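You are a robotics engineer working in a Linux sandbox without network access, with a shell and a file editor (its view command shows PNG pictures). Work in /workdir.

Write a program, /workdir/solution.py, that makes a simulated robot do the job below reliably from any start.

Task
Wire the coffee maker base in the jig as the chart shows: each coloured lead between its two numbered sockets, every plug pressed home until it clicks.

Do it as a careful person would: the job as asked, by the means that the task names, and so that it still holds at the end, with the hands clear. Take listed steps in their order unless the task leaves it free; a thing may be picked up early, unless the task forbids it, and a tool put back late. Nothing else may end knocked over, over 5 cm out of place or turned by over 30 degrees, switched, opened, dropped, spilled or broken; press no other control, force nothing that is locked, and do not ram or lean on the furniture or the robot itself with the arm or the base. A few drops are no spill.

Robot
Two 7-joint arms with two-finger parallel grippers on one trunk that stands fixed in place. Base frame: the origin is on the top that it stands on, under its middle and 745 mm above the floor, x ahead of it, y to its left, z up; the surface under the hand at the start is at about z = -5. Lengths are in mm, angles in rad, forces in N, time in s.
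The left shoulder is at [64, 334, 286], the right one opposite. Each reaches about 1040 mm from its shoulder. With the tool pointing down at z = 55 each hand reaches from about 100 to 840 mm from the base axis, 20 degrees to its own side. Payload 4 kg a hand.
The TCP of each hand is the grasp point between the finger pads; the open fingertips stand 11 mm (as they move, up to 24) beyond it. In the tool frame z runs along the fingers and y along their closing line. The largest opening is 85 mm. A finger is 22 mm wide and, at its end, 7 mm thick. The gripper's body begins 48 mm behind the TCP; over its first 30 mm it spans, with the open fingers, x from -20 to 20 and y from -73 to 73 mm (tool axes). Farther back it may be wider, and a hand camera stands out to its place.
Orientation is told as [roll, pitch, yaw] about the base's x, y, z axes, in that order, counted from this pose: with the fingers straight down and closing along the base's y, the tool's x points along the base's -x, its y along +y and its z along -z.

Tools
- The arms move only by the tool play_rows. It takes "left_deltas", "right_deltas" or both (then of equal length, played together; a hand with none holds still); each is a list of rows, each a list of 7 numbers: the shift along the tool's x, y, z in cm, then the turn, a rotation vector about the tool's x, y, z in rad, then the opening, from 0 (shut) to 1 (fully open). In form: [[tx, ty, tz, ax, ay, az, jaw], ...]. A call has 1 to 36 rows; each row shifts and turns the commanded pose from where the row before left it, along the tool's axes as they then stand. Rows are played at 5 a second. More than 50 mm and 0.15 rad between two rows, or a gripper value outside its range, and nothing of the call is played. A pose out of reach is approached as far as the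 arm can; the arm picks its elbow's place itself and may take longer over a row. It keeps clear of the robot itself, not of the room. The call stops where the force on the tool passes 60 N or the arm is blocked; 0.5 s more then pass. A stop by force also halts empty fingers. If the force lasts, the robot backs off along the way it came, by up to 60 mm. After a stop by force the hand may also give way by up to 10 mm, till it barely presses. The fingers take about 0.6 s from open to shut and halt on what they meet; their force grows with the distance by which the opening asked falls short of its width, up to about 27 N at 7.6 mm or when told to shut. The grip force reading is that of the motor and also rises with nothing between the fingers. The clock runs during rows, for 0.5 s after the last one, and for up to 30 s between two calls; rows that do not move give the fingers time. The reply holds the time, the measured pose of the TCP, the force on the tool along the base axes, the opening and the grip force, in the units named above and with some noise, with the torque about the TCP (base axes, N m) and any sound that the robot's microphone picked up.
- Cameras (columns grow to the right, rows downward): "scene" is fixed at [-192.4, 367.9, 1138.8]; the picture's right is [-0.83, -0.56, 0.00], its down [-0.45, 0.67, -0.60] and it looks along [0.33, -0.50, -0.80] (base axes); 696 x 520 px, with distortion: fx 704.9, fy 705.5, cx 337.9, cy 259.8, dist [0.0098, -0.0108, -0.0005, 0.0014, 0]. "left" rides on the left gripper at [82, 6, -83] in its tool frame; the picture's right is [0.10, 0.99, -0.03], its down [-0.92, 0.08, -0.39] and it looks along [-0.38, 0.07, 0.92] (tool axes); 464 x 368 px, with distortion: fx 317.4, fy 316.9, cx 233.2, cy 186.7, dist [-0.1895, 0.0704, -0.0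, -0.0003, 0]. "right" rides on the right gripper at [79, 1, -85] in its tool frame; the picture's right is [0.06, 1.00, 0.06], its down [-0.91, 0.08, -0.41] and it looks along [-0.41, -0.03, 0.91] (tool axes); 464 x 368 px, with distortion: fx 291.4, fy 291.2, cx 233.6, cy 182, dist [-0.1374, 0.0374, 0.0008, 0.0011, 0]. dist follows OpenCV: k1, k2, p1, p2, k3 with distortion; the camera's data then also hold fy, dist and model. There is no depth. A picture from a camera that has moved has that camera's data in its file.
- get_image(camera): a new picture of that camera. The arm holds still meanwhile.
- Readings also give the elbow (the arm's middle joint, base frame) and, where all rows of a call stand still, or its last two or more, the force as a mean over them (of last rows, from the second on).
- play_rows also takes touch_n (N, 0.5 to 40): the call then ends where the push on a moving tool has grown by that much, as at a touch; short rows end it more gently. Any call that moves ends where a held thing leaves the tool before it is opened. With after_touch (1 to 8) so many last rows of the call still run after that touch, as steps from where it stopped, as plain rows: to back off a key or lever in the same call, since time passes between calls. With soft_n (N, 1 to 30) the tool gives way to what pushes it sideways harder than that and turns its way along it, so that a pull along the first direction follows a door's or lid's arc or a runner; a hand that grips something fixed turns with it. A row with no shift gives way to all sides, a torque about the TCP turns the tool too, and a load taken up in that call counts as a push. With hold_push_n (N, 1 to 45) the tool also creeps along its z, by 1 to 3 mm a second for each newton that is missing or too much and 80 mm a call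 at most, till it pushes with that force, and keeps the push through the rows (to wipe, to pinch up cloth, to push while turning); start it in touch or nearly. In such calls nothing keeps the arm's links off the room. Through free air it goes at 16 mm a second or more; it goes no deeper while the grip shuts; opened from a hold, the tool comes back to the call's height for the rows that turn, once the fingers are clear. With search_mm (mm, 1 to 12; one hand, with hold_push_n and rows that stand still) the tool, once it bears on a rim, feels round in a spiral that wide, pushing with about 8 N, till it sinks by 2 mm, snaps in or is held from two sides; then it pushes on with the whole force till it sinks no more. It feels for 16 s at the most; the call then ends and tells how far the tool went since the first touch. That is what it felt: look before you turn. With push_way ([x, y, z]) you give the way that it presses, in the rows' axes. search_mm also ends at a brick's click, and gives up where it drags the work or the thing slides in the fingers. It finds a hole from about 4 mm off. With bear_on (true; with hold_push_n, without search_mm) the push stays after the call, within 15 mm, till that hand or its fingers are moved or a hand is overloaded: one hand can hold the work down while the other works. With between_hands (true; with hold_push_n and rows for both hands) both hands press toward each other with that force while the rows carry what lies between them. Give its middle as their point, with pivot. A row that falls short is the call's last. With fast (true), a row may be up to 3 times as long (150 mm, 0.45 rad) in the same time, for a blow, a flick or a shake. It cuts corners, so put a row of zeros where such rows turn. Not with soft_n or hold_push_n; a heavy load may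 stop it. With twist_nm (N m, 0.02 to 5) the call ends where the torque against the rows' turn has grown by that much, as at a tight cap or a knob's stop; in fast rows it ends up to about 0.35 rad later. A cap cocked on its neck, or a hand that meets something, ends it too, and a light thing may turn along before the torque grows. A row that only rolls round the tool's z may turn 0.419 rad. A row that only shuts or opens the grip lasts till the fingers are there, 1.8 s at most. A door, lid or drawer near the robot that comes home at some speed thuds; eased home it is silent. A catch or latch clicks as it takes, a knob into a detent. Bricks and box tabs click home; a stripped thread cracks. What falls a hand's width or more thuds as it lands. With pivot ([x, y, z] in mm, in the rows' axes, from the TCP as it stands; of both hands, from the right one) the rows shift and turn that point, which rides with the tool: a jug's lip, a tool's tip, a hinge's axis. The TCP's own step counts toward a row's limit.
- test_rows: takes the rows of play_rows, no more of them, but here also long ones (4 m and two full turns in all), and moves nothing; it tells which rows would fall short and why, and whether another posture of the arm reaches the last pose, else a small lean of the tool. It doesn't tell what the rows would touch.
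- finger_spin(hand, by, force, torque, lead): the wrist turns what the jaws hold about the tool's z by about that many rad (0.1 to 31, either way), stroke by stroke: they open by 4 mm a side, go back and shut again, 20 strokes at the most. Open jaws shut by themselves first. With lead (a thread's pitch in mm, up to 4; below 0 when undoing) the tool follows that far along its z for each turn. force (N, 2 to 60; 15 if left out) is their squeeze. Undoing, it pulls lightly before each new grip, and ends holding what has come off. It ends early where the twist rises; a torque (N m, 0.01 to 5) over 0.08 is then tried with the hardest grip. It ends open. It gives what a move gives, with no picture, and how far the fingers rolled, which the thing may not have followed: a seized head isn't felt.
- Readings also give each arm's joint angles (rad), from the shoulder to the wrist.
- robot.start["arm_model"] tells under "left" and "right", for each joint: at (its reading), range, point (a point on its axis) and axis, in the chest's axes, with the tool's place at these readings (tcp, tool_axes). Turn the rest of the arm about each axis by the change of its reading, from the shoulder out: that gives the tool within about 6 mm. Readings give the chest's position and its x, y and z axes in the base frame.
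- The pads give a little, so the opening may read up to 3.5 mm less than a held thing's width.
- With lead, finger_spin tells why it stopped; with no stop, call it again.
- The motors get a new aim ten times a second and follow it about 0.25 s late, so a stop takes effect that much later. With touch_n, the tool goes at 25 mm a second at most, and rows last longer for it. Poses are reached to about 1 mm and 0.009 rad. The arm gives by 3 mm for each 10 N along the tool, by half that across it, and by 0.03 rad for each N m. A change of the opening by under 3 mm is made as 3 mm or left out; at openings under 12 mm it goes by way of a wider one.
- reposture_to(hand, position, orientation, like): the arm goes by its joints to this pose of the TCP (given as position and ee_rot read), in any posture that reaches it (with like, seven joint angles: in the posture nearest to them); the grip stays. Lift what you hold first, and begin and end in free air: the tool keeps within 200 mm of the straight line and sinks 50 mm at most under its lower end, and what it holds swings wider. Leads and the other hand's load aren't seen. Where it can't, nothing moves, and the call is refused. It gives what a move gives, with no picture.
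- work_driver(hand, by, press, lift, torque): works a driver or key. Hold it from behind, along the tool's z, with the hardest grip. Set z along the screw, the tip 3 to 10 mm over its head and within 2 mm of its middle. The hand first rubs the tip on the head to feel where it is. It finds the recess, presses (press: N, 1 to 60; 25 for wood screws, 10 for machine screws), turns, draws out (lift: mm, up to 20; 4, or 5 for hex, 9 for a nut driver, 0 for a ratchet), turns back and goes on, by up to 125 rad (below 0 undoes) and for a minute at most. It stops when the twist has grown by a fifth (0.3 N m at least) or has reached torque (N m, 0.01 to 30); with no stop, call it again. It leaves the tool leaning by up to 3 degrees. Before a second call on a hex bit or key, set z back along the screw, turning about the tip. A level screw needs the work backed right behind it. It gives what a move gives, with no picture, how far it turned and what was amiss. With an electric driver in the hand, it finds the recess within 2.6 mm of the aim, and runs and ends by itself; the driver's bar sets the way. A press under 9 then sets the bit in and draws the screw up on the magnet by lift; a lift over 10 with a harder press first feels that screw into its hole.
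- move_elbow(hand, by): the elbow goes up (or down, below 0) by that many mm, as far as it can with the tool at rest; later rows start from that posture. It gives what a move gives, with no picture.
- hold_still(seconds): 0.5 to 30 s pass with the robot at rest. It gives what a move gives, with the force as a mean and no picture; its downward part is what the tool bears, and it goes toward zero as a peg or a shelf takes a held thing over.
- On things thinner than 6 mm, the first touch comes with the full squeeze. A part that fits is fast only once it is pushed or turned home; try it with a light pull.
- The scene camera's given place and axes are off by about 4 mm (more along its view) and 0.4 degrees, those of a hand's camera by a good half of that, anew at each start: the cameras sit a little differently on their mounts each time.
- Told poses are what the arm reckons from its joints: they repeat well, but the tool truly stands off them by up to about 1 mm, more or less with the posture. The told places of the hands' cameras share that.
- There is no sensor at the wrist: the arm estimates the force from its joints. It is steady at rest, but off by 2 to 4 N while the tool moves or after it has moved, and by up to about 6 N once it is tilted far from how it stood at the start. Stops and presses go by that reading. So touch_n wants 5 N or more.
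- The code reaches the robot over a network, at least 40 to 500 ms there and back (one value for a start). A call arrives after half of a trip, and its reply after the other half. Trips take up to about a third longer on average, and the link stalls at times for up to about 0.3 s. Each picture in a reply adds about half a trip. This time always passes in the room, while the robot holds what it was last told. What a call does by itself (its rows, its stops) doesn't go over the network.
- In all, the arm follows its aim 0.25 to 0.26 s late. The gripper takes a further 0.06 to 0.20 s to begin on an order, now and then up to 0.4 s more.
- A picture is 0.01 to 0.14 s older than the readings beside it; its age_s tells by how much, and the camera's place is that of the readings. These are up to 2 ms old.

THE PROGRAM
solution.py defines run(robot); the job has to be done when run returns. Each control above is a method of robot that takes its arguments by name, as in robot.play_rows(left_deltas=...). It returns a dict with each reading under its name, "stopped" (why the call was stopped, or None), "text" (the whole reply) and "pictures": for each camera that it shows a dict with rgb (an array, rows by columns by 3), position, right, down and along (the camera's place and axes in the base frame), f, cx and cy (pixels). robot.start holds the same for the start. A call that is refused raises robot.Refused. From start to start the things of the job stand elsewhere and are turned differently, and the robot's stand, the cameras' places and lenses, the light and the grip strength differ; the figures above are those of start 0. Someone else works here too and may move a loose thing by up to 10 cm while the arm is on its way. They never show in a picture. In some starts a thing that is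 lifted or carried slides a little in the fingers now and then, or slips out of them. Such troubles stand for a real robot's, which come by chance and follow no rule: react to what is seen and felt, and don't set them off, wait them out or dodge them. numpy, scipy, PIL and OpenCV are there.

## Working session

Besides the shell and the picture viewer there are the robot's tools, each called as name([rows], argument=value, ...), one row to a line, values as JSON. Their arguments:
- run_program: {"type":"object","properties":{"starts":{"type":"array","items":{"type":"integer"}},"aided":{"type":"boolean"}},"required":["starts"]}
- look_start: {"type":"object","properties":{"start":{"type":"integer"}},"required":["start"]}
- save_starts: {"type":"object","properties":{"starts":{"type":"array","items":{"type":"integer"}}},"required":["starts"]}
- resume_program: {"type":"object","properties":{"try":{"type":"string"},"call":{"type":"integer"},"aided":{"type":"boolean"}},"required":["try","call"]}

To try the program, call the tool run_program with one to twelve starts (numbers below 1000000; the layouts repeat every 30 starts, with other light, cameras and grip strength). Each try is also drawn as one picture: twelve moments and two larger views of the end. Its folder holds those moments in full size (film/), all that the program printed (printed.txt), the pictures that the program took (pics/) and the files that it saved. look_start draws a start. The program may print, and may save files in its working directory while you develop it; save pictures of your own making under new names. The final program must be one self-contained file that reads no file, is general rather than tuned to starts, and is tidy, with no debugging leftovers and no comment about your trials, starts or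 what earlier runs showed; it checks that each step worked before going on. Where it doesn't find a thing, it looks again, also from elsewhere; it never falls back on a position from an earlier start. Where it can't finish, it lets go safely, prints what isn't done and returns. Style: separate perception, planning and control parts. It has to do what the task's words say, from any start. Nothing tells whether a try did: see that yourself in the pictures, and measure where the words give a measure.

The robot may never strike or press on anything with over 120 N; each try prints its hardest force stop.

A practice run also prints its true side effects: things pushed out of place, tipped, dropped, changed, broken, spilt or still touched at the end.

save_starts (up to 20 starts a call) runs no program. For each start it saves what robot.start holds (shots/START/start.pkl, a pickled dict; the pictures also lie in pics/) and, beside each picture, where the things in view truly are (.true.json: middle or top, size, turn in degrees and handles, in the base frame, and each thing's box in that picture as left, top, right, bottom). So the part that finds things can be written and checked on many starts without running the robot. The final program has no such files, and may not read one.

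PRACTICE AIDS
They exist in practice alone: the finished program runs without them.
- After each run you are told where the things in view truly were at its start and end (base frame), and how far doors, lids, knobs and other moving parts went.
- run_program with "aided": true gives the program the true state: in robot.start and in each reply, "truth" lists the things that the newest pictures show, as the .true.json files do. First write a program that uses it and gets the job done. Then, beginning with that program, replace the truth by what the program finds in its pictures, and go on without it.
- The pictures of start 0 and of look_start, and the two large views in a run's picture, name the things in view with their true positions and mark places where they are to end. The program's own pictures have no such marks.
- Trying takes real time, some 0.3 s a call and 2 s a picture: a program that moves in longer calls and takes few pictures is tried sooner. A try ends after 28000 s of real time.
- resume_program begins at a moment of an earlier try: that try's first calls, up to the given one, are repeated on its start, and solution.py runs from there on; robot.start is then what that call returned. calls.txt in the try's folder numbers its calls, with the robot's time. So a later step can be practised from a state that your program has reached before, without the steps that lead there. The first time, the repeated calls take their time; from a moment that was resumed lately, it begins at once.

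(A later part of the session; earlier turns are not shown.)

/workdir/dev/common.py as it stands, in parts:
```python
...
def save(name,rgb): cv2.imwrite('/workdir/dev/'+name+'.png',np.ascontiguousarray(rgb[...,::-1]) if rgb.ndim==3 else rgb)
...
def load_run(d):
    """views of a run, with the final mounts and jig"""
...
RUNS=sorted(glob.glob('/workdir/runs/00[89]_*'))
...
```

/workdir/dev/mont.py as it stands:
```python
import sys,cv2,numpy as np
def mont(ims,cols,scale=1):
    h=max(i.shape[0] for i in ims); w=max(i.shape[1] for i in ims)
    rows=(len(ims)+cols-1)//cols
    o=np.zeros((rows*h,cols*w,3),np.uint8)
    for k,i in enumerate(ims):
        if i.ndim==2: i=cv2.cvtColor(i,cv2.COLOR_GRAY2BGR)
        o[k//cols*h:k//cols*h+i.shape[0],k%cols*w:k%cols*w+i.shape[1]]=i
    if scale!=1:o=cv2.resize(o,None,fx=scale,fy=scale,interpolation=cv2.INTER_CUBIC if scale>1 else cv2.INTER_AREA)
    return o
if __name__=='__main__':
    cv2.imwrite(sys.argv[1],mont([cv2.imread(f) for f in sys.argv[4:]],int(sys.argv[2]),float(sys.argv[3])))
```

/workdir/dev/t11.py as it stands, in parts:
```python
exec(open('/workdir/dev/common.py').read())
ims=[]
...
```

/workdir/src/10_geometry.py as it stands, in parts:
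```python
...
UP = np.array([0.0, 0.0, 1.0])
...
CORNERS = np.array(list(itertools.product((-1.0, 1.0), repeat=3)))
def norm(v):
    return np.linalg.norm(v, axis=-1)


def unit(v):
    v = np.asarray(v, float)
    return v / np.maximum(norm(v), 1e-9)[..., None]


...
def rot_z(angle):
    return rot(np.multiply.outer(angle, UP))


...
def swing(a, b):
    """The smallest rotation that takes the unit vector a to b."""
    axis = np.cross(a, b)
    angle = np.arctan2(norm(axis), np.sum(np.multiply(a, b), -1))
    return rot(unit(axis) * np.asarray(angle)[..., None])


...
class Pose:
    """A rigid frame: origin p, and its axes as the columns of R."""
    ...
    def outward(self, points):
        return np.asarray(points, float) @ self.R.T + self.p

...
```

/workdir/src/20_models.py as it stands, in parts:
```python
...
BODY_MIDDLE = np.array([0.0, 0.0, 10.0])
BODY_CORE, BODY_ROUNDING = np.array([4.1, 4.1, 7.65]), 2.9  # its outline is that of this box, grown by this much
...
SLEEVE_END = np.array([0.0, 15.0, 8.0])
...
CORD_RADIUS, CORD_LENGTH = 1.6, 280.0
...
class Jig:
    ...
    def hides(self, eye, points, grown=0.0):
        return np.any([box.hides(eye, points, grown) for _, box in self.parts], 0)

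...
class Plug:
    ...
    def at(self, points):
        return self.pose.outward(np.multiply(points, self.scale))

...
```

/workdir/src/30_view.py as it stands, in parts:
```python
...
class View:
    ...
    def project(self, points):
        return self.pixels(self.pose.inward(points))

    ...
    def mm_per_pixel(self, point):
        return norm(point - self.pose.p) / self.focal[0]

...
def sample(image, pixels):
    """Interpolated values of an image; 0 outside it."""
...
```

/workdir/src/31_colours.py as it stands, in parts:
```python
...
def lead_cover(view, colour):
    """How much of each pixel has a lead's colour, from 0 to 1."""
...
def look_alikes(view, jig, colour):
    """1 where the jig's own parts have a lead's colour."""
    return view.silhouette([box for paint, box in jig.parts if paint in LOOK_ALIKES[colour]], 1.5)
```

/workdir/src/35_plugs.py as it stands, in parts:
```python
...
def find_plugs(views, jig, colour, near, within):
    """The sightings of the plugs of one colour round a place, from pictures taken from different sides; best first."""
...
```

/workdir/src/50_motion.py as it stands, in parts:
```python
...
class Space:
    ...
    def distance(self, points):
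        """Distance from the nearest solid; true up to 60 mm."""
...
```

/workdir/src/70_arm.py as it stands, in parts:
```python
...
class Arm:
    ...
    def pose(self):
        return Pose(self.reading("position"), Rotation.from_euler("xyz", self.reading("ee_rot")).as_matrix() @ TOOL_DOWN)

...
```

```bash
cd /workdir; cat runs/010_start3/notes.log | cut -c1-150 | head -50; for s in 1 4; do echo == $s; grep -B1 -A12 MOVE runs/010_start$s/notes.log | cut -c1-150 | head -$((s==1?14:26)); done; python3 dev/mont.py dev/m1.png 3 0.8 $(for s in 1 3 4 13 14 22; do ls runs/010_start$s/film/* | tail -1; done); ls runs/010_start1/film
```

```text
#25 cal left 6 [315.9 -181.9 -6.5 -0.1 1.1] 0.80 [0.95 1.04 1.01] 0.98
#40 cal right 4 [315.9 -181.8 -6.7 -0.1 1.1] 0.66 [1.00 1.01 0.99] 5.84
#46 search red [-77.5 -175.0 28.1] 0.09
#46 search red [-28.9 -175.0 28.1] 0.11
#46 search red [102.3 -103.7 188.4] 1.51
#46 search green [78.0 -174.9 28.1] 0.08
#46 search green [29.5 -174.9 28.1] 0.09
#52 search brown [-78.0 175.5 28.2] 0.14
#52 search brown [-29.5 175.6 28.2] 0.27
#52 search blue [29.1 175.7 28.2] 0.06
#55 search blue [29.1 175.5 28.2] 0.09
#55 search blue [77.9 175.5 28.2] 0.11
#63 measure left 2 0.17 1.00 2.00 err[0.45 0.57 0.03] yaw-0 tilt0/0
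#64 MOVE brown 2.5 l x-29>1 h135 x t0/0 turn51
#67 entry (0.13 1.00 [0.42 -0.28 -0.58] 0.01)
#70 grip 15.20 15.16 [-0.2 0.4 1.4] [43.6]
#72 in hand 15.20 (0.50 0.63 [3.3 -0.1 -3.1] 0.10) err[-0.00 0.56 0.23] yaw-0 tilt0/0
#76 in hand 15.20 (0.46 0.63 [3.8 -0.3 -3.6] 0.07) err[-0.51 0.87 0.34] yaw0 tilt0/0
#76 socket [0.05 0.06 0.00]
#78 feel (0 0) [0.2 -0.7 8.0] 10.83 [-0.7 0.7 2.2] err[0.09 0.67 -0.36] yaw0 tilt0/0
#79 push [-0.46 -0.15 -0.06] [-0.5 0.8 1.8] ['heard: snap']
#88 measure left 2 0.25 1.00 2.00 err[-0.05 0.27 0.10] yaw-1 tilt0/0
#89 MOVE brown 4.4 l x-78>3 h90 x t0/0 turn9
#92 entry (0.16 1.00 [0.79 -0.21 -1.02] 0.02)
#99 grip 15.20 15.16 [-0.90 -0.10 -0.30] [44.1]
#101 in hand 15.20 (0.64 0.63 [2.5 -1.0 -2.3] 0.10) err[0.30 0.70 -0.40] yaw1 tilt0/0
#105 in hand 15.20 (0.57 0.64 [0.13 -0.31 -0.30] 0.12) err[-0.30 0.80 -0.51] yaw1 tilt0/0
#105 socket [0.27 0.10 0.00]
#107 feel (0 0) [0.06 0.57 -0.38] 10.83 [-0.90 0.00 0.70] err[0.50 0.80 0.39] yaw1 tilt0/0
#108 push [-0.04 0.57 -0.28] [-1.4 0.6 0.8] ['heard: snap']
#117 measure left 2 0.18 1.00 2.00 err[0.48 0.67 0.25] yaw1 tilt0/0
#118 MOVE red 2.8 l x-78>4 h-150 x t10/10 turn-55
#121 entry (0.06 1.00 [-0.09 -0.04 0.35] 0.04)
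#124 grip 15.20 15.15 [-0.10 0.10 0.80] [43.8]
#126 in hand 15.20 (0.08 0.65 [0.57 -0.02 -0.96] 0.02) err[-0.26 0.16 0.45] yaw-0 tilt0/0
#130 in hand 15.20 None err[0.62 0.01 -0.45] yaw0 tilt0/0
#136 feel (0 0) [0.1 -0.1 2.3] 10.82 [-0.4 0.2 2.9] err[0.42 -0.58 -0.01] yaw0 tilt0/0
#137 push [0.25 -0.14 -0.22] [-1.2 1.4 1.6] ['heard: snap']
#146 measure left 2 0.14 1.00 2.00 err[0.70 0.40 0.19] yaw-0 tilt0/0
#149 MOVE red 2.4 r x-29>5 h-135 x t20/20 turn26
#152 entry (0.20 1.00 [1.4 -0.1 -1.8] 0.11)
#156 grip 15.20 15.15 [2.1 -1.9 3.8] [43.3]
#158 in hand 15.20 (0.24 0.64 [0.74 -0.22 -0.55] 0.01) err[0.64 0.18 0.19] yaw-0 tilt0/0
#162 in hand 15.20 (0.23 0.63 [0.94 0.13 -0.36] 0.01) err[0.82 0.38 0.17] yaw-0 tilt0/0
#162 socket [0.17 0.40 0.00]
#168 feel (0 0) [0.16 0.49 0.14] 10.82 [-0.2 0.0 2.3] err[-0.19 0.45 -0.15] yaw-0 tilt0/0
#169 push [0.16 0.49 0.14] [-0.9 -0.2 2.4] ['heard: snap']
#180 measure left 2 0.19 1.00 2.00 err[0.18 0.07 0.17] yaw-1 tilt0/0
#181 MOVE blue 2.6 l x78>2 h-150 x t0/0 turn127
#184 entry (0.12 1.00 [0.88 -0.35 -1.06] 0.02)
== 1
#53 measure left 2 0.25 1.00 2.00 err[-0.72 0.05 0.90] yaw-1 tilt0/0
#54 MOVE brown 2.6 l x-28>1 h135 x t0/0 turn48
#57 entry (0.17 1.00 [0.60 -0.31 -0.56] 0.02)
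#60 grip 14.00 14.18 [0.70 0.20 0.80] [95.4]
#62 in hand 14.00 (0.59 0.58 [4.2 -0.4 -3.5] 0.08) err[0.1 1.0 2.2] yaw0 tilt0/4
#66 in hand 14.00 (1.01 0.58 [4.1 -2.6 -2.8] 0.12) err[-1.1 0.4 3.3] yaw-0 tilt0/7
#66 socket [-0.06 -0.01 0.00]
#68 feel (0 0) [0.1 -0.1 11.5] 10.13 [-0.50 0.90 1.10] err[-1.2 0.4 3.7] yaw-0 tilt0/7
#69 push [0.2 -0.0 11.5] [-0.5 1.4 1.3] []
#76 feel (2 0) [-1.3 1.0 10.0] 10.13 [-0.30 -0.10 0.90] err[-0.6 0.4 3.2] yaw-0 tilt0/7
#77 push [-2.0 1.4 6.0] [1.4 -1.0 1.7] []
#84 feel (-2 0) [5.9 -4.8 11.6] 10.13 [-0.20 -0.20 1.00] err[-1.3 0.4 2.8] yaw0 tilt0/7
#85 push [6.0 -4.9 11.6] [0.30 0.60 0.90] []
#92 feel (0 2) [-1.7 -1.6 11.7] 10.13 [0.60 -0.60 0.30] err[-1.1 0.8 3.9] yaw0 tilt0/7
== 4
#56 measure left 2 0.21 1.00 2.00 err[-0.41 -0.27 -0.50] yaw-0 tilt0/0
#57 MOVE brown 2.6 l x-28>1 h150 x t0/0 turn55
#60 entry (0.16 1.00 [0.52 -0.06 -0.27] 0.01)
#63 grip 14.40 14.48 [-0.3 1.4 -0.1] [29.9]
#65 in hand 14.40 (0.40 0.60 [2.5 -0.4 -2.0] 0.06) err[0.27 -0.18 -0.21] yaw-0 tilt0/0
#69 in hand 14.40 (0.44 0.59 [2.8 -0.4 -2.8] 0.07) err[0.25 -0.77 0.50] yaw-0 tilt0/0
#69 socket [0.29 0.11 0.00]
#71 feel (0 0) [0.1 -0.7 8.4] 10.35 [0.5 0.0 2.1] err[-0.33 -0.47 -0.02] yaw-0 tilt0/0
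#72 push [0.2 0.3 1.5] [-0.4 0.7 2.2] ['heard: snap']
#81 measure left 2 0.21 1.00 2.00 err[0.14 -0.48 -0.48] yaw-0 tilt0/0
#82 MOVE brown 4.4 l x-75>3 h105 x t0/0 turn19
#85 entry (0.17 1.00 [0.86 -0.12 -0.23] 0.00)
#92 grip 14.40 14.48 [-0.20 1.10 0.40] [29.9]
#94 in hand 14.40 (0.44 0.59 [4.0 0.1 -3.7] 0.06) err[0.41 -0.18 0.82] yaw0 tilt0/4
#98 in hand 14.40 (0.53 0.60 [0.33 0.64 0.11] 0.09) err[-0.00 0.67 0.91] yaw0 tilt0/4
#98 socket [0.09 -0.05 -0.00]
#104 feel (0 0) [0.3 -0.6 9.9] 10.35 [1.0 0.0 2.2] err[-0.2 -0.0 1.4] yaw0 tilt0/4
#105 push [0.1 -0.1 9.8] [-0.4 1.4 1.4] []
#109 feel (2 0) [-0.4 1.2 8.0] 10.35 [0.7 0.0 1.7] err[0.1 -0.2 1.5] yaw0 tilt0/4
#110 push [-0.2 1.0 2.9] [0.90 -0.70 0.40] []
#114 SETBACK the left hand didn't arrive (out of reach)
#123 SETBACK a brown plug is no longer where it was
#129 search brown [-46.7 82.8 58.0] 0.13
--
#230 measure right 2 0.11 1.00 2.00 err[-0.34 -0.08 -0.40] yaw-1 tilt0/0
#231 MOVE red 3.0 r x-28>5 h-75 x t0/0 turn11
00_0s.png
01_22s.png
02_54s.png
03_96s.png
04_124s.png
05_157s.png
06_201s.png
07_255s.png
08_317s.png
09_423s.png
10_527s.png
11_631s.png
```

View /workdir/dev/m1.png

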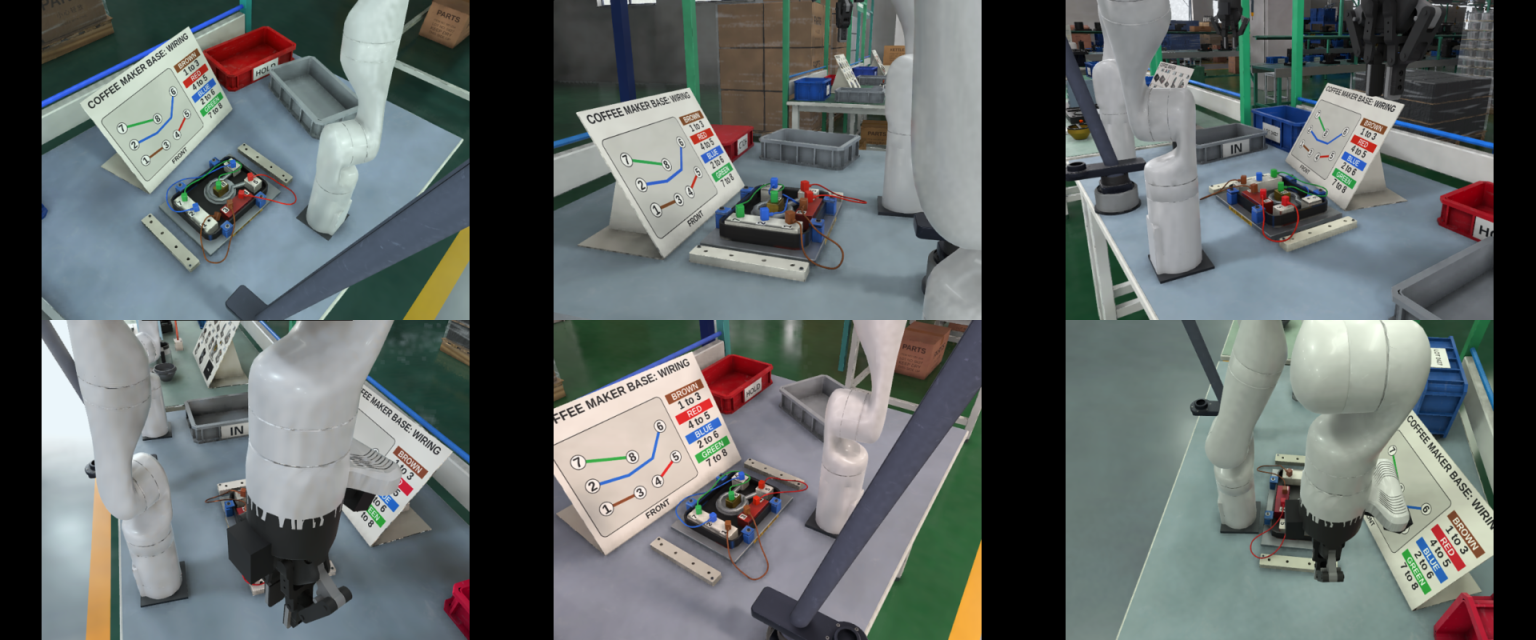

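```bash
cd /workdir && for s in 1 3 4 13 14 22; do echo "== $s $(grep -m1 grip runs/010_start$s/notes.log | awk '{print $NF}')"; grep -E "in hand" runs/010_start$s/notes.log | grep -v 'tilt0/[01]$'| cut -c1-150 ; grep -E " push" runs/010_start$s/notes.log | sed -E "s/ push \[[^ ]* [^ ]* ([^]]*)\].*\[(.?)[^[]*$/:\1\2/" | tr '\n' ' '; echo; done; sed -n '104,114p' runs/010_start4/calls.log | sed 's/ q\[[^]]*\]//' | cut -c1-520
```

```text
== 1 [95.4]
#62 in hand 14.00 (0.59 0.58 [4.2 -0.4 -3.5] 0.08) err[0.1 1.0 2.2] yaw0 tilt0/4
#66 in hand 14.00 (1.01 0.58 [4.1 -2.6 -2.8] 0.12) err[-1.1 0.4 3.3] yaw-0 tilt0/7
#248 in hand 14.00 (0.48 0.57 [4.6 0.7 -3.6] 0.07) err[0.4 0.4 2.8] yaw-0 tilt0/4
#69:11.5] #77:6.0] #85:11.6] #93:11.6] #101:11.6] #109:6.0] #117:13.1] #161:0.03' #194:-0.35' #223:-0.00' #252:10.3] #260:5.1] #268:2.4' #293:-0.04' #326:-0.14' #353:-0.13' 
== 3 [43.6]
#227 in hand 15.60 (0.06 0.67 [0.51 0.31 0.10] 0.01) err[0.68 0.44 0.33] yaw0 tilt19/17
#232 in hand 15.20 (0.06 0.64 [1.2 -0.1 0.2] 0.01) err[-0.10 -0.23 -0.22] yaw0 tilt0/2
#79:-0.06' #108:-0.28' #137:-0.22' #169:0.14' #201:0.00' #236:0.61' #267:-0.07' #292:-0.09' 
== 4 [29.9]
#94 in hand 14.40 (0.44 0.59 [4.0 0.1 -3.7] 0.06) err[0.41 -0.18 0.82] yaw0 tilt0/4
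#98 in hand 14.40 (0.53 0.60 [0.33 0.64 0.11] 0.09) err[-0.00 0.67 0.91] yaw0 tilt0/4
#244 in hand 14.40 (0.08 0.59 [0.52 0.42 -0.18] 0.01) err[-0.00 -0.69 0.70] yaw0 tilt0/2
#276 in hand 14.40 None err[0.1 -0.4 3.3] yaw0 tilt0/4
#519 in hand 14.40 (0.11 0.59 [1.2 0.5 -0.6] 0.01) err[-0.38 -0.49 -0.02] yaw-0 tilt2/0
#658 in hand 14.40 (0.09 0.60 [0.86 0.27 -0.96] 0.02) err[0.02 -0.15 0.21] yaw-1 tilt1/2
#688 in hand 14.40 (0.91 0.60 [0.65 -0.06 0.42] 0.05) err[-0.42 0.29 0.45] yaw0 tilt1/1
#72:1.5' #105:9.8] #110:2.9] #251:0.51' #283:4.5] #291:5.2] #299:7.9] #307:13.4] #311:12.8] #317:6.0] #325:6.4] #462:1.2' #495:3.8] #526:2.8] #533:2.7] #538:8.4] #546:9.5] #554:1.8] #559:9.9] #566:9.8] #601:0.03' #630:3.5] #665:2.0] #697:8.5] #703:3.9] #711:4.2] #719:4.3] #727:1.4' 
== 13 [85.7]
#224 in hand 14.90 (0.50 0.64 [-0.37 0.57 -0.30] 0.03) err[-0.29 -0.08 -0.66] yaw-0 tilt18/18
#76:-0.03' #106:8.8] #111:0.02' #139:-0.09' #173:-0.07' #199:-0.10' #233:8.7] #237:9.6] #245:-0.44' #276:-0.18' #305:8.9] #313:9.0] #321:9.6] #329:9.9] #333:-0.17' 
== 14 [51.1]
#69 in hand 13.30 (0.83 0.55 [-0.1 -1.3 -0.6] 0.05) err[-0.20 -0.03 0.20] yaw0 tilt0/2
#98 in hand 13.30 (0.88 0.54 [0.8 1.5 0.2] 0.07) err[0.14 0.05 0.53] yaw-0 tilt0/3
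#126 in hand 13.30 (0.06 0.56 [-0.02 0.19 0.51] 0.01) err[0.07 -0.25 0.54] yaw-0 tilt0/2
#130 in hand 13.30 (0.05 0.56 [-0.31 0.39 0.29] 0.01) err[0.33 -0.47 -0.06] yaw-0 tilt0/2
#159 in hand 13.30 (0.20 0.48 [2.1 -0.3 0.4] 0.01) err[-1.2 -1.2 1.9] yaw-0 tilt11/10
#72:0.20' #102:8.5] #107:0.83' #137:-0.07' #167:9.0] #175:1.6' #205:0.56' #233:0.20' #264:0.01' #295:-0.08' 
== 22 [28.5]
#307 in hand 14.10 (0.36 0.58 [2.6 0.1 -3.0] 0.04) err[-0.06 -0.19 -0.35] yaw-0 tilt1/0
#83:0.12' #108:1.9] #256:0.47' #285:0.95' #315:-0.03' #344:8.1] #349:1.3' #379:-0.12' #407:0.27' 
#104 232s t=170.0 play_rows left 21 {'touch_n': 8.0} p[291.9, -190.3, 81.9] F[1.0, 0.0, 2.2] w14.4 ["stopped in row 8 (left hand): the force on the tool changed by as much as was asked; the commanded pose now lies on the row's line, as far along as the tool got"]
#105 236s t=173.2 play_rows left 24 {'touch_n': 30.0} p[291.7, -189.8, 81.8] F[-0.4, 1.4, 1.4] w14.4 ["stopped in row 13 (left hand): the force on the tool changed by as much as was asked; the commanded pose now lies on the row's line, as far along as the tool got"]
#106 238s t=174.1 play_rows left 1  p[291.2, -190.8, 84.8] F[0.0, -0.5, 1.4] w14.4 
#107 240s t=175.3 play_rows left 3  p[291.4, -188.0, 85.1] F[0.3, -0.2, 1.9] w14.4 
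#108 241s t=176.0 play_rows left 1  p[290.8, -187.7, 84.8] F[0.7, -0.4, 1.3] w14.4 
#109 247s t=178.8 play_rows left 21 {'touch_n': 8.0} p[291.2, -188.5, 80.0] F[0.7, 0.0, 1.7] w14.4 ["stopped in row 11 (left hand): the force on the tool changed by as much as was asked; the commanded pose now lies on the row's line, as far along as the tool got"]
#110 253s t=182.7 play_rows left 22 {'touch_n': 30.0} p[291.4, -188.7, 74.9] F[0.9, -0.7, 0.4] w14.4 ["stopped in row 16 (left hand): the force on the tool changed by as much as was asked; the commanded pose now lies on the row's line, as far along as the tool got"]
#111 254s t=183.5 play_rows left 1  p[291.4, -188.5, 74.9] F[5.2, -9.9, -18.1] w14.4 
#112 256s t=184.7 play_rows left 3  p[291.6, -188.9, 75.0] F[2.5, -1.9, -14.3] w14.4 
#113 258s t=186.2 play_rows left 2  p[291.6, -188.9, 74.9] F[-0.1, 0.6, 0.7] w22.4 
#114 259s t=187.6 play_rows left 4  p[291.2, -190.6, 115.5] F[-2.3, -0.3, -0.7] w22.4 
```

```bash
cd /workdir && grep -E "MOVE|feel|push|socket|entry" runs/010_start13/notes.log | sed -n '6,12p;28,36p;42,60p' | cut -c1-130; echo; grep -E "MOVE|feel|push|socket" runs/010_start22/notes.log | sed -n '21,26p'| cut -c1-130; sed -n '298,305p' runs/010_start13/calls.log | sed 's/ q\[[^]]*\]//' | cut -c1-120; sed -n '280,296p' runs/010_start13/calls.log | sed 's/ q\[[^]]*\]//' | cut -c1-120
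```

```text
#86 MOVE brown 4.4 l x-76>3 h90 x t0/0 turn-2
#89 entry (0.13 1.00 [0.15 0.15 0.17] 0.02)
#99 socket [0.35 0.21 0.00]
#105 feel (0 0) [0.1 -0.9 9.0] 10.56 [-0.10 0.30 1.00] err[0.42 0.96 -0.40] yaw-0 tilt0/1
#106 push [0.0 -0.3 8.8] [-0.70 1.00 0.90] []
#110 feel (2 0) [0.4 0.3 6.7] 10.56 [0.70 -1.10 -0.60] err[0.72 0.28 0.32] yaw0 tilt0/0
#111 push [0.54 0.16 0.02] [0.1 -3.7 1.3] ['heard: snap']
#232 feel (0 0) [0.1 0.2 8.4] 10.56 [-0.10 0.20 1.10] err[0.5 1.7 -0.9] yaw1 tilt0/1
#233 push [0.2 0.7 8.7] [-1.2 1.4 2.5] []
#236 feel (2 0) [0.1 -1.7 9.6] 10.56 [0.0 1.8 1.7] err[1.4 1.9 -0.7] yaw0 tilt0/0
#237 push [0.2 -1.7 9.6] [-0.7 1.9 2.3] []
#244 feel (-2 0) [0.2 1.1 7.9] 10.56 [-0.8 1.3 1.4] err[0.6 1.5 -0.4] yaw0 tilt0/1
#245 push [1.05 1.07 -0.44] [2.2 -1.4 1.5] ['heard: snap']
#257 MOVE green 2.9 r x28>8 h-45 x t0/0 turn42
#260 entry (0.07 1.00 [-0.02 0.31 0.07] 0.02)
#275 feel (0 0) [0.1 -0.0 8.7] 10.54 [-0.4 -0.6 3.0] err[-1.01 -0.09 -0.59] yaw1 tilt0/0
#305 push [0.1 0.5 8.9] [-0.4 -1.5 3.8] []
#312 feel (2 0) [1.3 -0.8 9.2] 10.55 [-0.3 -1.8 2.2] err[-0.51 -0.07 -0.06] yaw1 tilt0/0
#313 push [1.0 -0.5 9.0] [0.4 -1.3 3.0] []
#320 feel (-2 0) [-1.8 1.6 9.7] 10.55 [-0.1 -1.4 0.9] err[-0.53 -0.46 -0.58] yaw0 tilt0/1
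#321 push [-1.6 1.6 9.6] [-0.1 -1.7 2.9] []
#328 feel (0 2) [1.6 1.9 9.9] 10.55 [0.2 -1.2 2.2] err[-0.21 -0.37 -0.36] yaw-0 tilt0/0
#329 push [1.7 1.8 9.9] [0.0 -1.7 1.9] []
#332 feel (0 -2) [-1.2 -1.1 8.8] 10.55 [0.2 -1.1 1.8] err[0.00 -0.39 -0.46] yaw-0 tilt0/0
#333 push [-0.50 -0.47 -0.17] [2.2 -0.7 0.4] ['heard: snap']

#344 push [0.7 0.3 8.1] [0.4 -0.2 1.9] []
#348 feel (2 0) [0.7 0.8 8.2] 10.09 [1.3 -2.7 1.2] err[0.51 0.29 -0.06] yaw0 tilt0/0
#349 push [-0.1 0.4 1.3] [2.2 -5.1 0.4] ['heard: snap']
#361 MOVE green 4.1 r x27>8 h-30 x t20/20 turn65
#378 feel (0 0) [0.0 0.4 7.5] 10.08 [-1.3 -0.8 1.8] err[0.22 -0.64 -0.75] yaw-0 tilt0/0
#379 push [0.21 -0.32 -0.12] [-1.7 -0.5 2.0] ['heard: snap']
#298 759s t=516.9 get_image None 0 {'camera': 'right'} 
#299 763s t=518.8 play_rows right 5  p[385.6, -123.0, 85.0] F[-0.3, -1.8, 1.0] w14.9 
#300 764s t=519.6 play_rows right 1  p[385.7, -122.9, 85.2] F[-0.3, -1.8, 1.0] w14.9 
#301 765s t=520.3 play_rows right 1  p[384.6, -124.0, 85.1] F[0.2, -2.0, 0.2] w14.9 
#302 766s t=521.1 play_rows right 1  p[385.7, -123.1, 86.1] F[1.0, -2.1, 1.0] w14.9 
#303 768s t=521.8 play_rows right 1  p[385.8, -123.1, 84.8] F[-0.4, -1.7, 2.3] w14.9 
#304 772s t=524.3 play_rows right 22 {'touch_n': 8.0} p[385.6, -123.0, 81.3] F[0.0, -1.1, 2.3] w14.9 ["stopped in row 9 
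#305 776s t=526.9 play_rows right 23 {'touch_n': 30.0} p[385.4, -122.8, 81.3] F[-0.4, -1.5, 3.8] w14.9 ["stopped in row 
#280 717s t=488.0 test_rows right 7  
#281 718s t=492.3 play_rows right 5  p[406.6, -334.6, 121.8] F[-0.8, -1.6, -0.1] w23.2 
#282 718s t=492.3 get_image None 0 {'camera': 'right'} 
#283 719s t=492.3 test_rows right 5  
#284 720s t=495.0 play_rows right 9  p[403.5, -372.4, 130.9] F[0.8, -1.0, 1.0] w23.2 
#285 721s t=495.0 get_image None 0 {'camera': 'right'} 
#286 726s t=495.0 test_rows right 25  
#287 729s t=501.6 play_rows right 15  p[430.0, -379.4, 113.6] F[-0.1, -0.2, -0.4] w29.1 
#288 730s t=503.1 play_rows right 5  p[429.5, -379.4, 66.9] F[-0.4, -0.1, 1.0] w29.1 
#289 731s t=503.1 get_image None 0 {'camera': 'right'} 
#290 732s t=505.2 play_rows right 6  p[429.6, -379.3, 43.0] F[1.6, -0.9, 0.3] w29.1 
#291 733s t=505.9 play_rows right 1  p[429.4, -379.5, 40.7] F[-0.4, -0.5, 0.5] w29.1 
#292 735s t=507.3 play_rows right 2  p[429.4, -379.7, 40.8] F[-2.0, -1.6, 1.4] w14.9 
#293 740s t=509.4 play_rows right 8  p[429.4, -378.5, 126.2] F[1.5, -0.8, 0.2] w14.9 
#294 741s t=509.4 get_image None 0 {'camera': 'right'} 
#295 741s t=509.4 test_rows right 12  
#296 755s t=515.4 play_rows right 25  p[385.0, -123.4, 124.5] F[0.4, -2.5, -0.3] w14.9 
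```

```bash
cd /workdir && cat > dev/t12.py <<'E'
exec(open('/workdir/dev/common.py').read())
ims=[]
for s in (1,3,4,14):
    d=f'/workdir/runs/010_start{s}'
    V,jig=load_run(d); N=[int(f[-8:-4]) for f in sorted(glob.glob(d+'/v*.pkl'))]; k=0
    for l in open(d+'/notes.log'):
        w=l.split()
        if w[1]=='MOVE': c=w[2]
        if w[1]=='in':
            k+=1
            if k not in(1,2,3,4,5,6,8,10,12,14): continue
            v=V[N.index(int(w[0][1:]))]; q=tuple(map(float,v.project(v.tool.outward((0,0,20))).round()+.5))
            im=cv2.resize(cv2.getRectSubPix(v.rgb,(90,120),q),None,fx=2,fy=2,interpolation=cv2.INTER_CUBIC); a=cv2.resize(cv2.getRectSubPix(lead_cover(v,c),(90,120),q),None,fx=2,fy=2)
            u=cv2.resize(cv2.getRectSubPix(v.unhidden,(90,120),q),None,fx=2,fy=2)
            im=np.uint8(255*(im/255.)**.7)
            for m,col in((u,(0,255,255)),(a,(255,255,0))):
                cs,_=cv2.findContours(np.uint8(m>.5),cv2.RETR_LIST,cv2.CHAIN_APPROX_NONE); cv2.drawContours(im,cs,-1,col,1)
            cv2.putText(im,f'{s} {w[0]}',(2,14),0,.5,(255,0,255),1); ims.append(im)
save('m1',mont(ims,10,1))
E
python3 dev/t12.py
```

```text
(no output)
```

View /workdir/dev/m1.png

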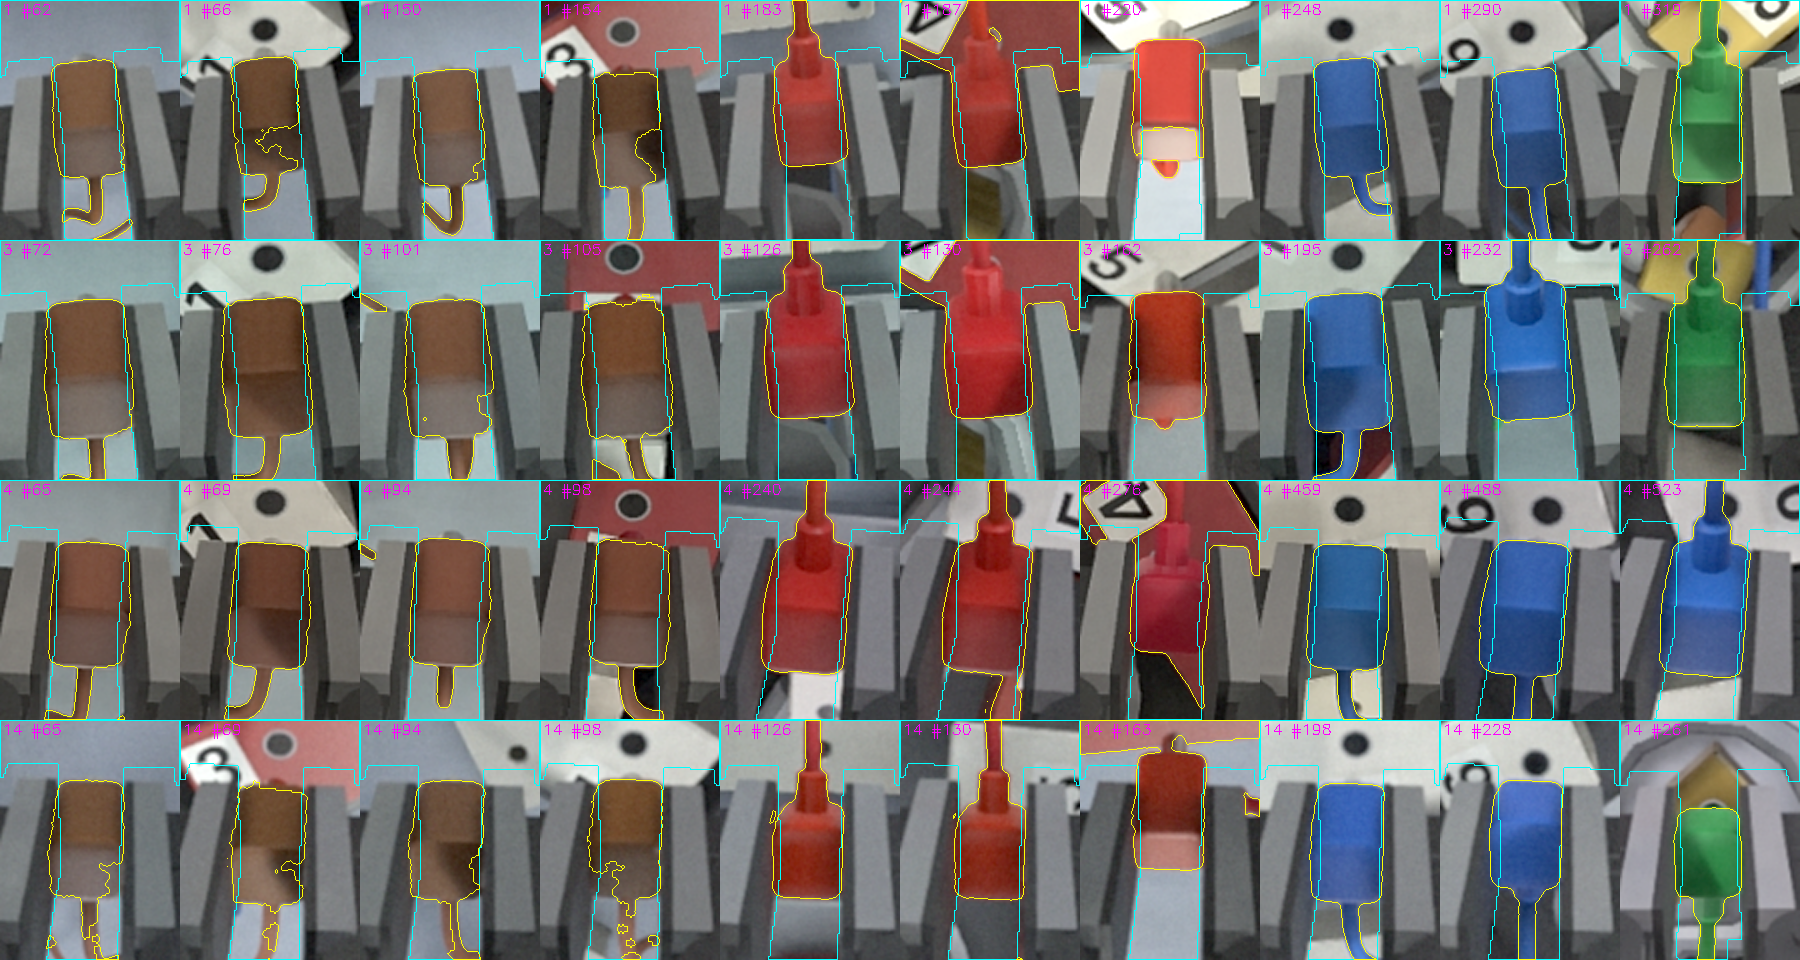

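```bash
cd /workdir && cat > src/36_held.py <<'E'
def held_offset(view, jig, plug):
    """By how much a plug between the fingers shows beyond where it is thought to be; None if its edge isn't seen.

    The camera only tells this across its line of sight, so that direction is returned too.
    """
    closing = view.tool.R[:, 1]
    corners = plug.at(BODY_MIDDLE + CORNERS * BODY_CORE)
    corners -= np.outer((corners - plug.middle) @ closing, closing)
    edge = plug.middle
    for _ in range(2):
        across = unit(np.cross(closing, edge - view.pose.p))
        edge = corners[np.argmax(corners @ across)] + across * BODY_ROUNDING * plug.scale
    steps = np.arange(-5, 10, 0.1)
    columns = np.array([-4.4, -4.0, -3.6, 3.6, 4.0, 4.4]) * plug.scale
    pixels = view.project(edge + steps[:, None] * across + columns[:, None, None] * closing)
    covered = sample(lead_cover(view, plug.colour), pixels) > 0.5
    ends = [steps[line.argmin()] for line in covered if line[0] and not line.all()]
    if len(ends) < 4 or np.ptp(np.percentile(ends, (25, 75))) > 0.8:
        return None
    offset = float(np.median(ends))
    if sample(look_alikes(view, jig, plug.colour), view.project(edge + offset * across)) > 0:
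        return None
    return offset, across


def trace_cord(views, jig, plug, length):
    """Points along a plug's cord from its sleeve on, as far as the pictures show it."""
    step, kept = 4.0, 120
    kicks = np.array(list(itertools.product((-0.3, -0.12, 0, 0.12, 0.3), repeat=2)))
    ridges = [cv2.GaussianBlur(lead_cover(view, plug.colour), (0, 0), 1.1 / view.mm_per_pixel(plug.middle))
              for view in views]
    clear = [view.unhidden * (1 - look_alikes(view, jig, plug.colour)) for view in views]
    paths, ways, costs = plug.at(SLEEVE_END)[None, None], plug.pose.R[None, :, 1], np.zeros((1, 1))
    for _ in range(int(length / step)):
        turned = unit(np.c_[kicks, np.ones(len(kicks))] @ np.swapaxes(swing(UP, ways), 1, 2))
        points = paths[:, -1:] + step * turned
        misses = [np.where((sample(mask, view.project(points)) < 0.99) | jig.hides(view.pose.p, points + UP), 0.4,
                           1 - np.minimum(1, sample(ridge, view.project(points)) / 0.85))
                  for view, ridge, mask in zip(views, ridges, clear)]
        cost = (np.mean(misses, 0) + 1.5 * np.sum(kicks ** 2, -1)
                + 0.3 * np.maximum(0, CORD_RADIUS - 0.3 - jig.distance(points)))
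        order = np.argsort(costs.sum(1, keepdims=True) + cost, None)[:8 * kept]
        cells = np.c_[points.reshape(-1, 3)[order] / 0.5, turned.reshape(-1, 3)[order] / 0.2].round()
        path, kick = np.unravel_index(order[np.sort(np.unique(cells, axis=0, return_index=True)[1])[:kept]], cost.shape)
        paths = np.concatenate([paths[path], points[path, kick, None]], 1)
        ways, costs = turned[path, kick], np.c_[costs[path], cost[path, kick]]
    lost = np.flatnonzero(np.convolve(costs[0], np.ones(3) / 3, "valid") > 0.55)
    return paths[0, :max(lost[0], 1)] if len(lost) else paths[0]


E
cat > dev/t13.py <<'E'
exec(open('/workdir/dev/common.py').read())
if sys.argv[1]=='a':
  for s in (1,3,4,13,14,22):
    d=f'/workdir/runs/010_start{s}'
    V,jig=load_run(d); N=[int(f[-8:-4]) for f in sorted(glob.glob(d+'/v*.pkl'))]
    for l in open(d+'/notes.log'):
        w=l.split()
        if w[1]=='MOVE': c=w[2]
        if w[1]=='in':
            v=V[N.index(int(w[0][1:]))]; T=[t for t in v.truth if t['name']==c+' plug']; t=min(T,key=lambda t:norm(v.tool.p-t['centre']))
            if t['tilt']>1: continue
            R=rot_z(np.radians(t['yaw']+180)); p=Plug(c,Pose(t['centre']-R@(0,4,5)*jig.scale,R),jig.scale)
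            o=held_offset(v,jig,p); print(c[:2],o and round(o[0],1),end=' ')
    print()
else:
  ims=[]
  for d in RUNS:
    V,jig=load_run(d)
    for k,g in itertools.groupby([v for v in V if isinstance(v.tag,dict) and v.tag['tilt']>20],key=lambda v:v.tag):
        g=list(g); p=find_plugs(g,jig,k['name'].split()[0],np.array(k['centre']),25)[0].plug; t=time.time()
        c=trace_cord(g,jig,p,280); print(d[-2:],len(c),round(time.time()-t,1),(c[::3,2]-jig.bench).round().astype(int).tolist())
        pickle.dump(c,open(f'/tmp/cord{d.split("start")[1]}.pkl','wb'))
        im=g[0].rgb.copy()
        for q in g[0].project(c): cv2.circle(im,np.int32(q.round()).tolist(),1,(255,255,0),-1)
        ims.append(im)
  save('m1',mont(ims,4,.85))
E
export OMP_NUM_THREADS=1 OPENBLAS_NUM_THREADS=1; python3 dev/t13.py a > /tmp/a 2>&1 & python3 dev/t13.py b > /tmp/b 2>&1; wait; cat /tmp/a /tmp/b
```

```text
br 0.1 br None re 0.5 re None re 0.2 re -0.1 bl 0.1 bl 0.4 bl 0.5 gr 0.1 gr None gr 0.1 gr -0.1 
br -0.0 br -0.0 br 0.1 br None re 0.2 re None re 0.7 re 1.0 bl 0.1 bl 0.2 gr -0.0 gr 0.9 gr 0.1 gr 0.3 
br 1.0 br 0.8 re 0.6 re 0.9 bl 0.9 bl 0.9 bl 0.7 bl 0.1 bl 0.5 bl None gr 0.3 gr 0.2 gr -0.2 gr 1.0 gr 0.7 gr 0.0 gr 0.3 
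br -0.1 br 0.7 br 0.3 br None re 1.8 re 1.3 re None re None bl 0.7 bl 0.8 bl None gr 0.8 gr None gr 0.9 gr 1.4 
br 1.0 br 0.8 re None bl 1.0 bl 0.8 bl 0.2 bl 0.5 gr -0.1 gr 1.0 gr -0.1 gr -0.0 
br 0.7 br 0.7 br 0.9 br None re 0.0 re 0.5 re 0.5 re None bl 1.0 bl 0.4 bl 0.2 bl -0.0 gr 1.2 gr 0.4 gr 0.1 gr 0.8 
t2 71 2.4 [14, 15, 17, 18, 18, 19, 17, 14, 12, 9, 7, 5, 4, 2, 1, 2, 1, 2, 3, 6, 9, 14, 18, 21]
30 71 2.4 [18, 21, 24, 24, 20, 16, 12, 8, 5, 4, 2, 1, 1, 1, 2, 2, 2, 1, 1, 4, 8, 12, 17, 22]
35 43 2.4 [13, 18, 22, 24, 23, 21, 18, 16, 15, 13, 11, 9, 6, 2, 1]
36 71 2.3 [16, 22, 26, 26, 24, 22, 19, 17, 15, 14, 12, 10, 7, 5, 2, 1, 2, 2, 2, 4, 8, 12, 17, 22]
37 71 2.4 [9, 8, 4, 2, 2, 2, 2, 3, 4, 4, 3, 4, 4, 2, 2, 2, 2, 2, 2, 2, 6, 11, 15, 20]
38 71 2.4 [8, 10, 12, 16, 17, 18, 18, 15, 10, 7, 3, 2, 2, 2, 2, 2, 2, 2, 2, 2, 2, 2, 2, 2]
39 71 2.3 [18, 20, 21, 21, 19, 17, 14, 10, 6, 3, 2, 2, 2, 2, 2, 2, 2, 2, 2, 2, 2, 2, 2, 2]
40 57 2.3 [12, 19, 27, 35, 40, 41, 38, 33, 24, 14, 6, 2, 2, 2, 3, 4, 4, 2, 1]
41 33 2.4 [16, 14, 15, 15, 17, 18, 19, 20, 19, 17, 12]
42 71 2.3 [16, 23, 27, 28, 25, 20, 16, 12, 9, 5, 3, 1, 2, 3, 2, 2, 1, 1, 1, 2, 5, 10, 16, 20]
47 71 2.4 [13, 19, 27, 35, 42, 47, 51, 53, 54, 55, 54, 54, 48, 40, 30, 18, 9, 5, 3, 2, 2, 5, 11, 18]
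49 71 2.4 [13, 17, 22, 25, 26, 26, 25, 26, 27, 28, 28, 25, 22, 17, 11, 6, 2, 1, 2, 3, 6, 11, 17, 23]
```

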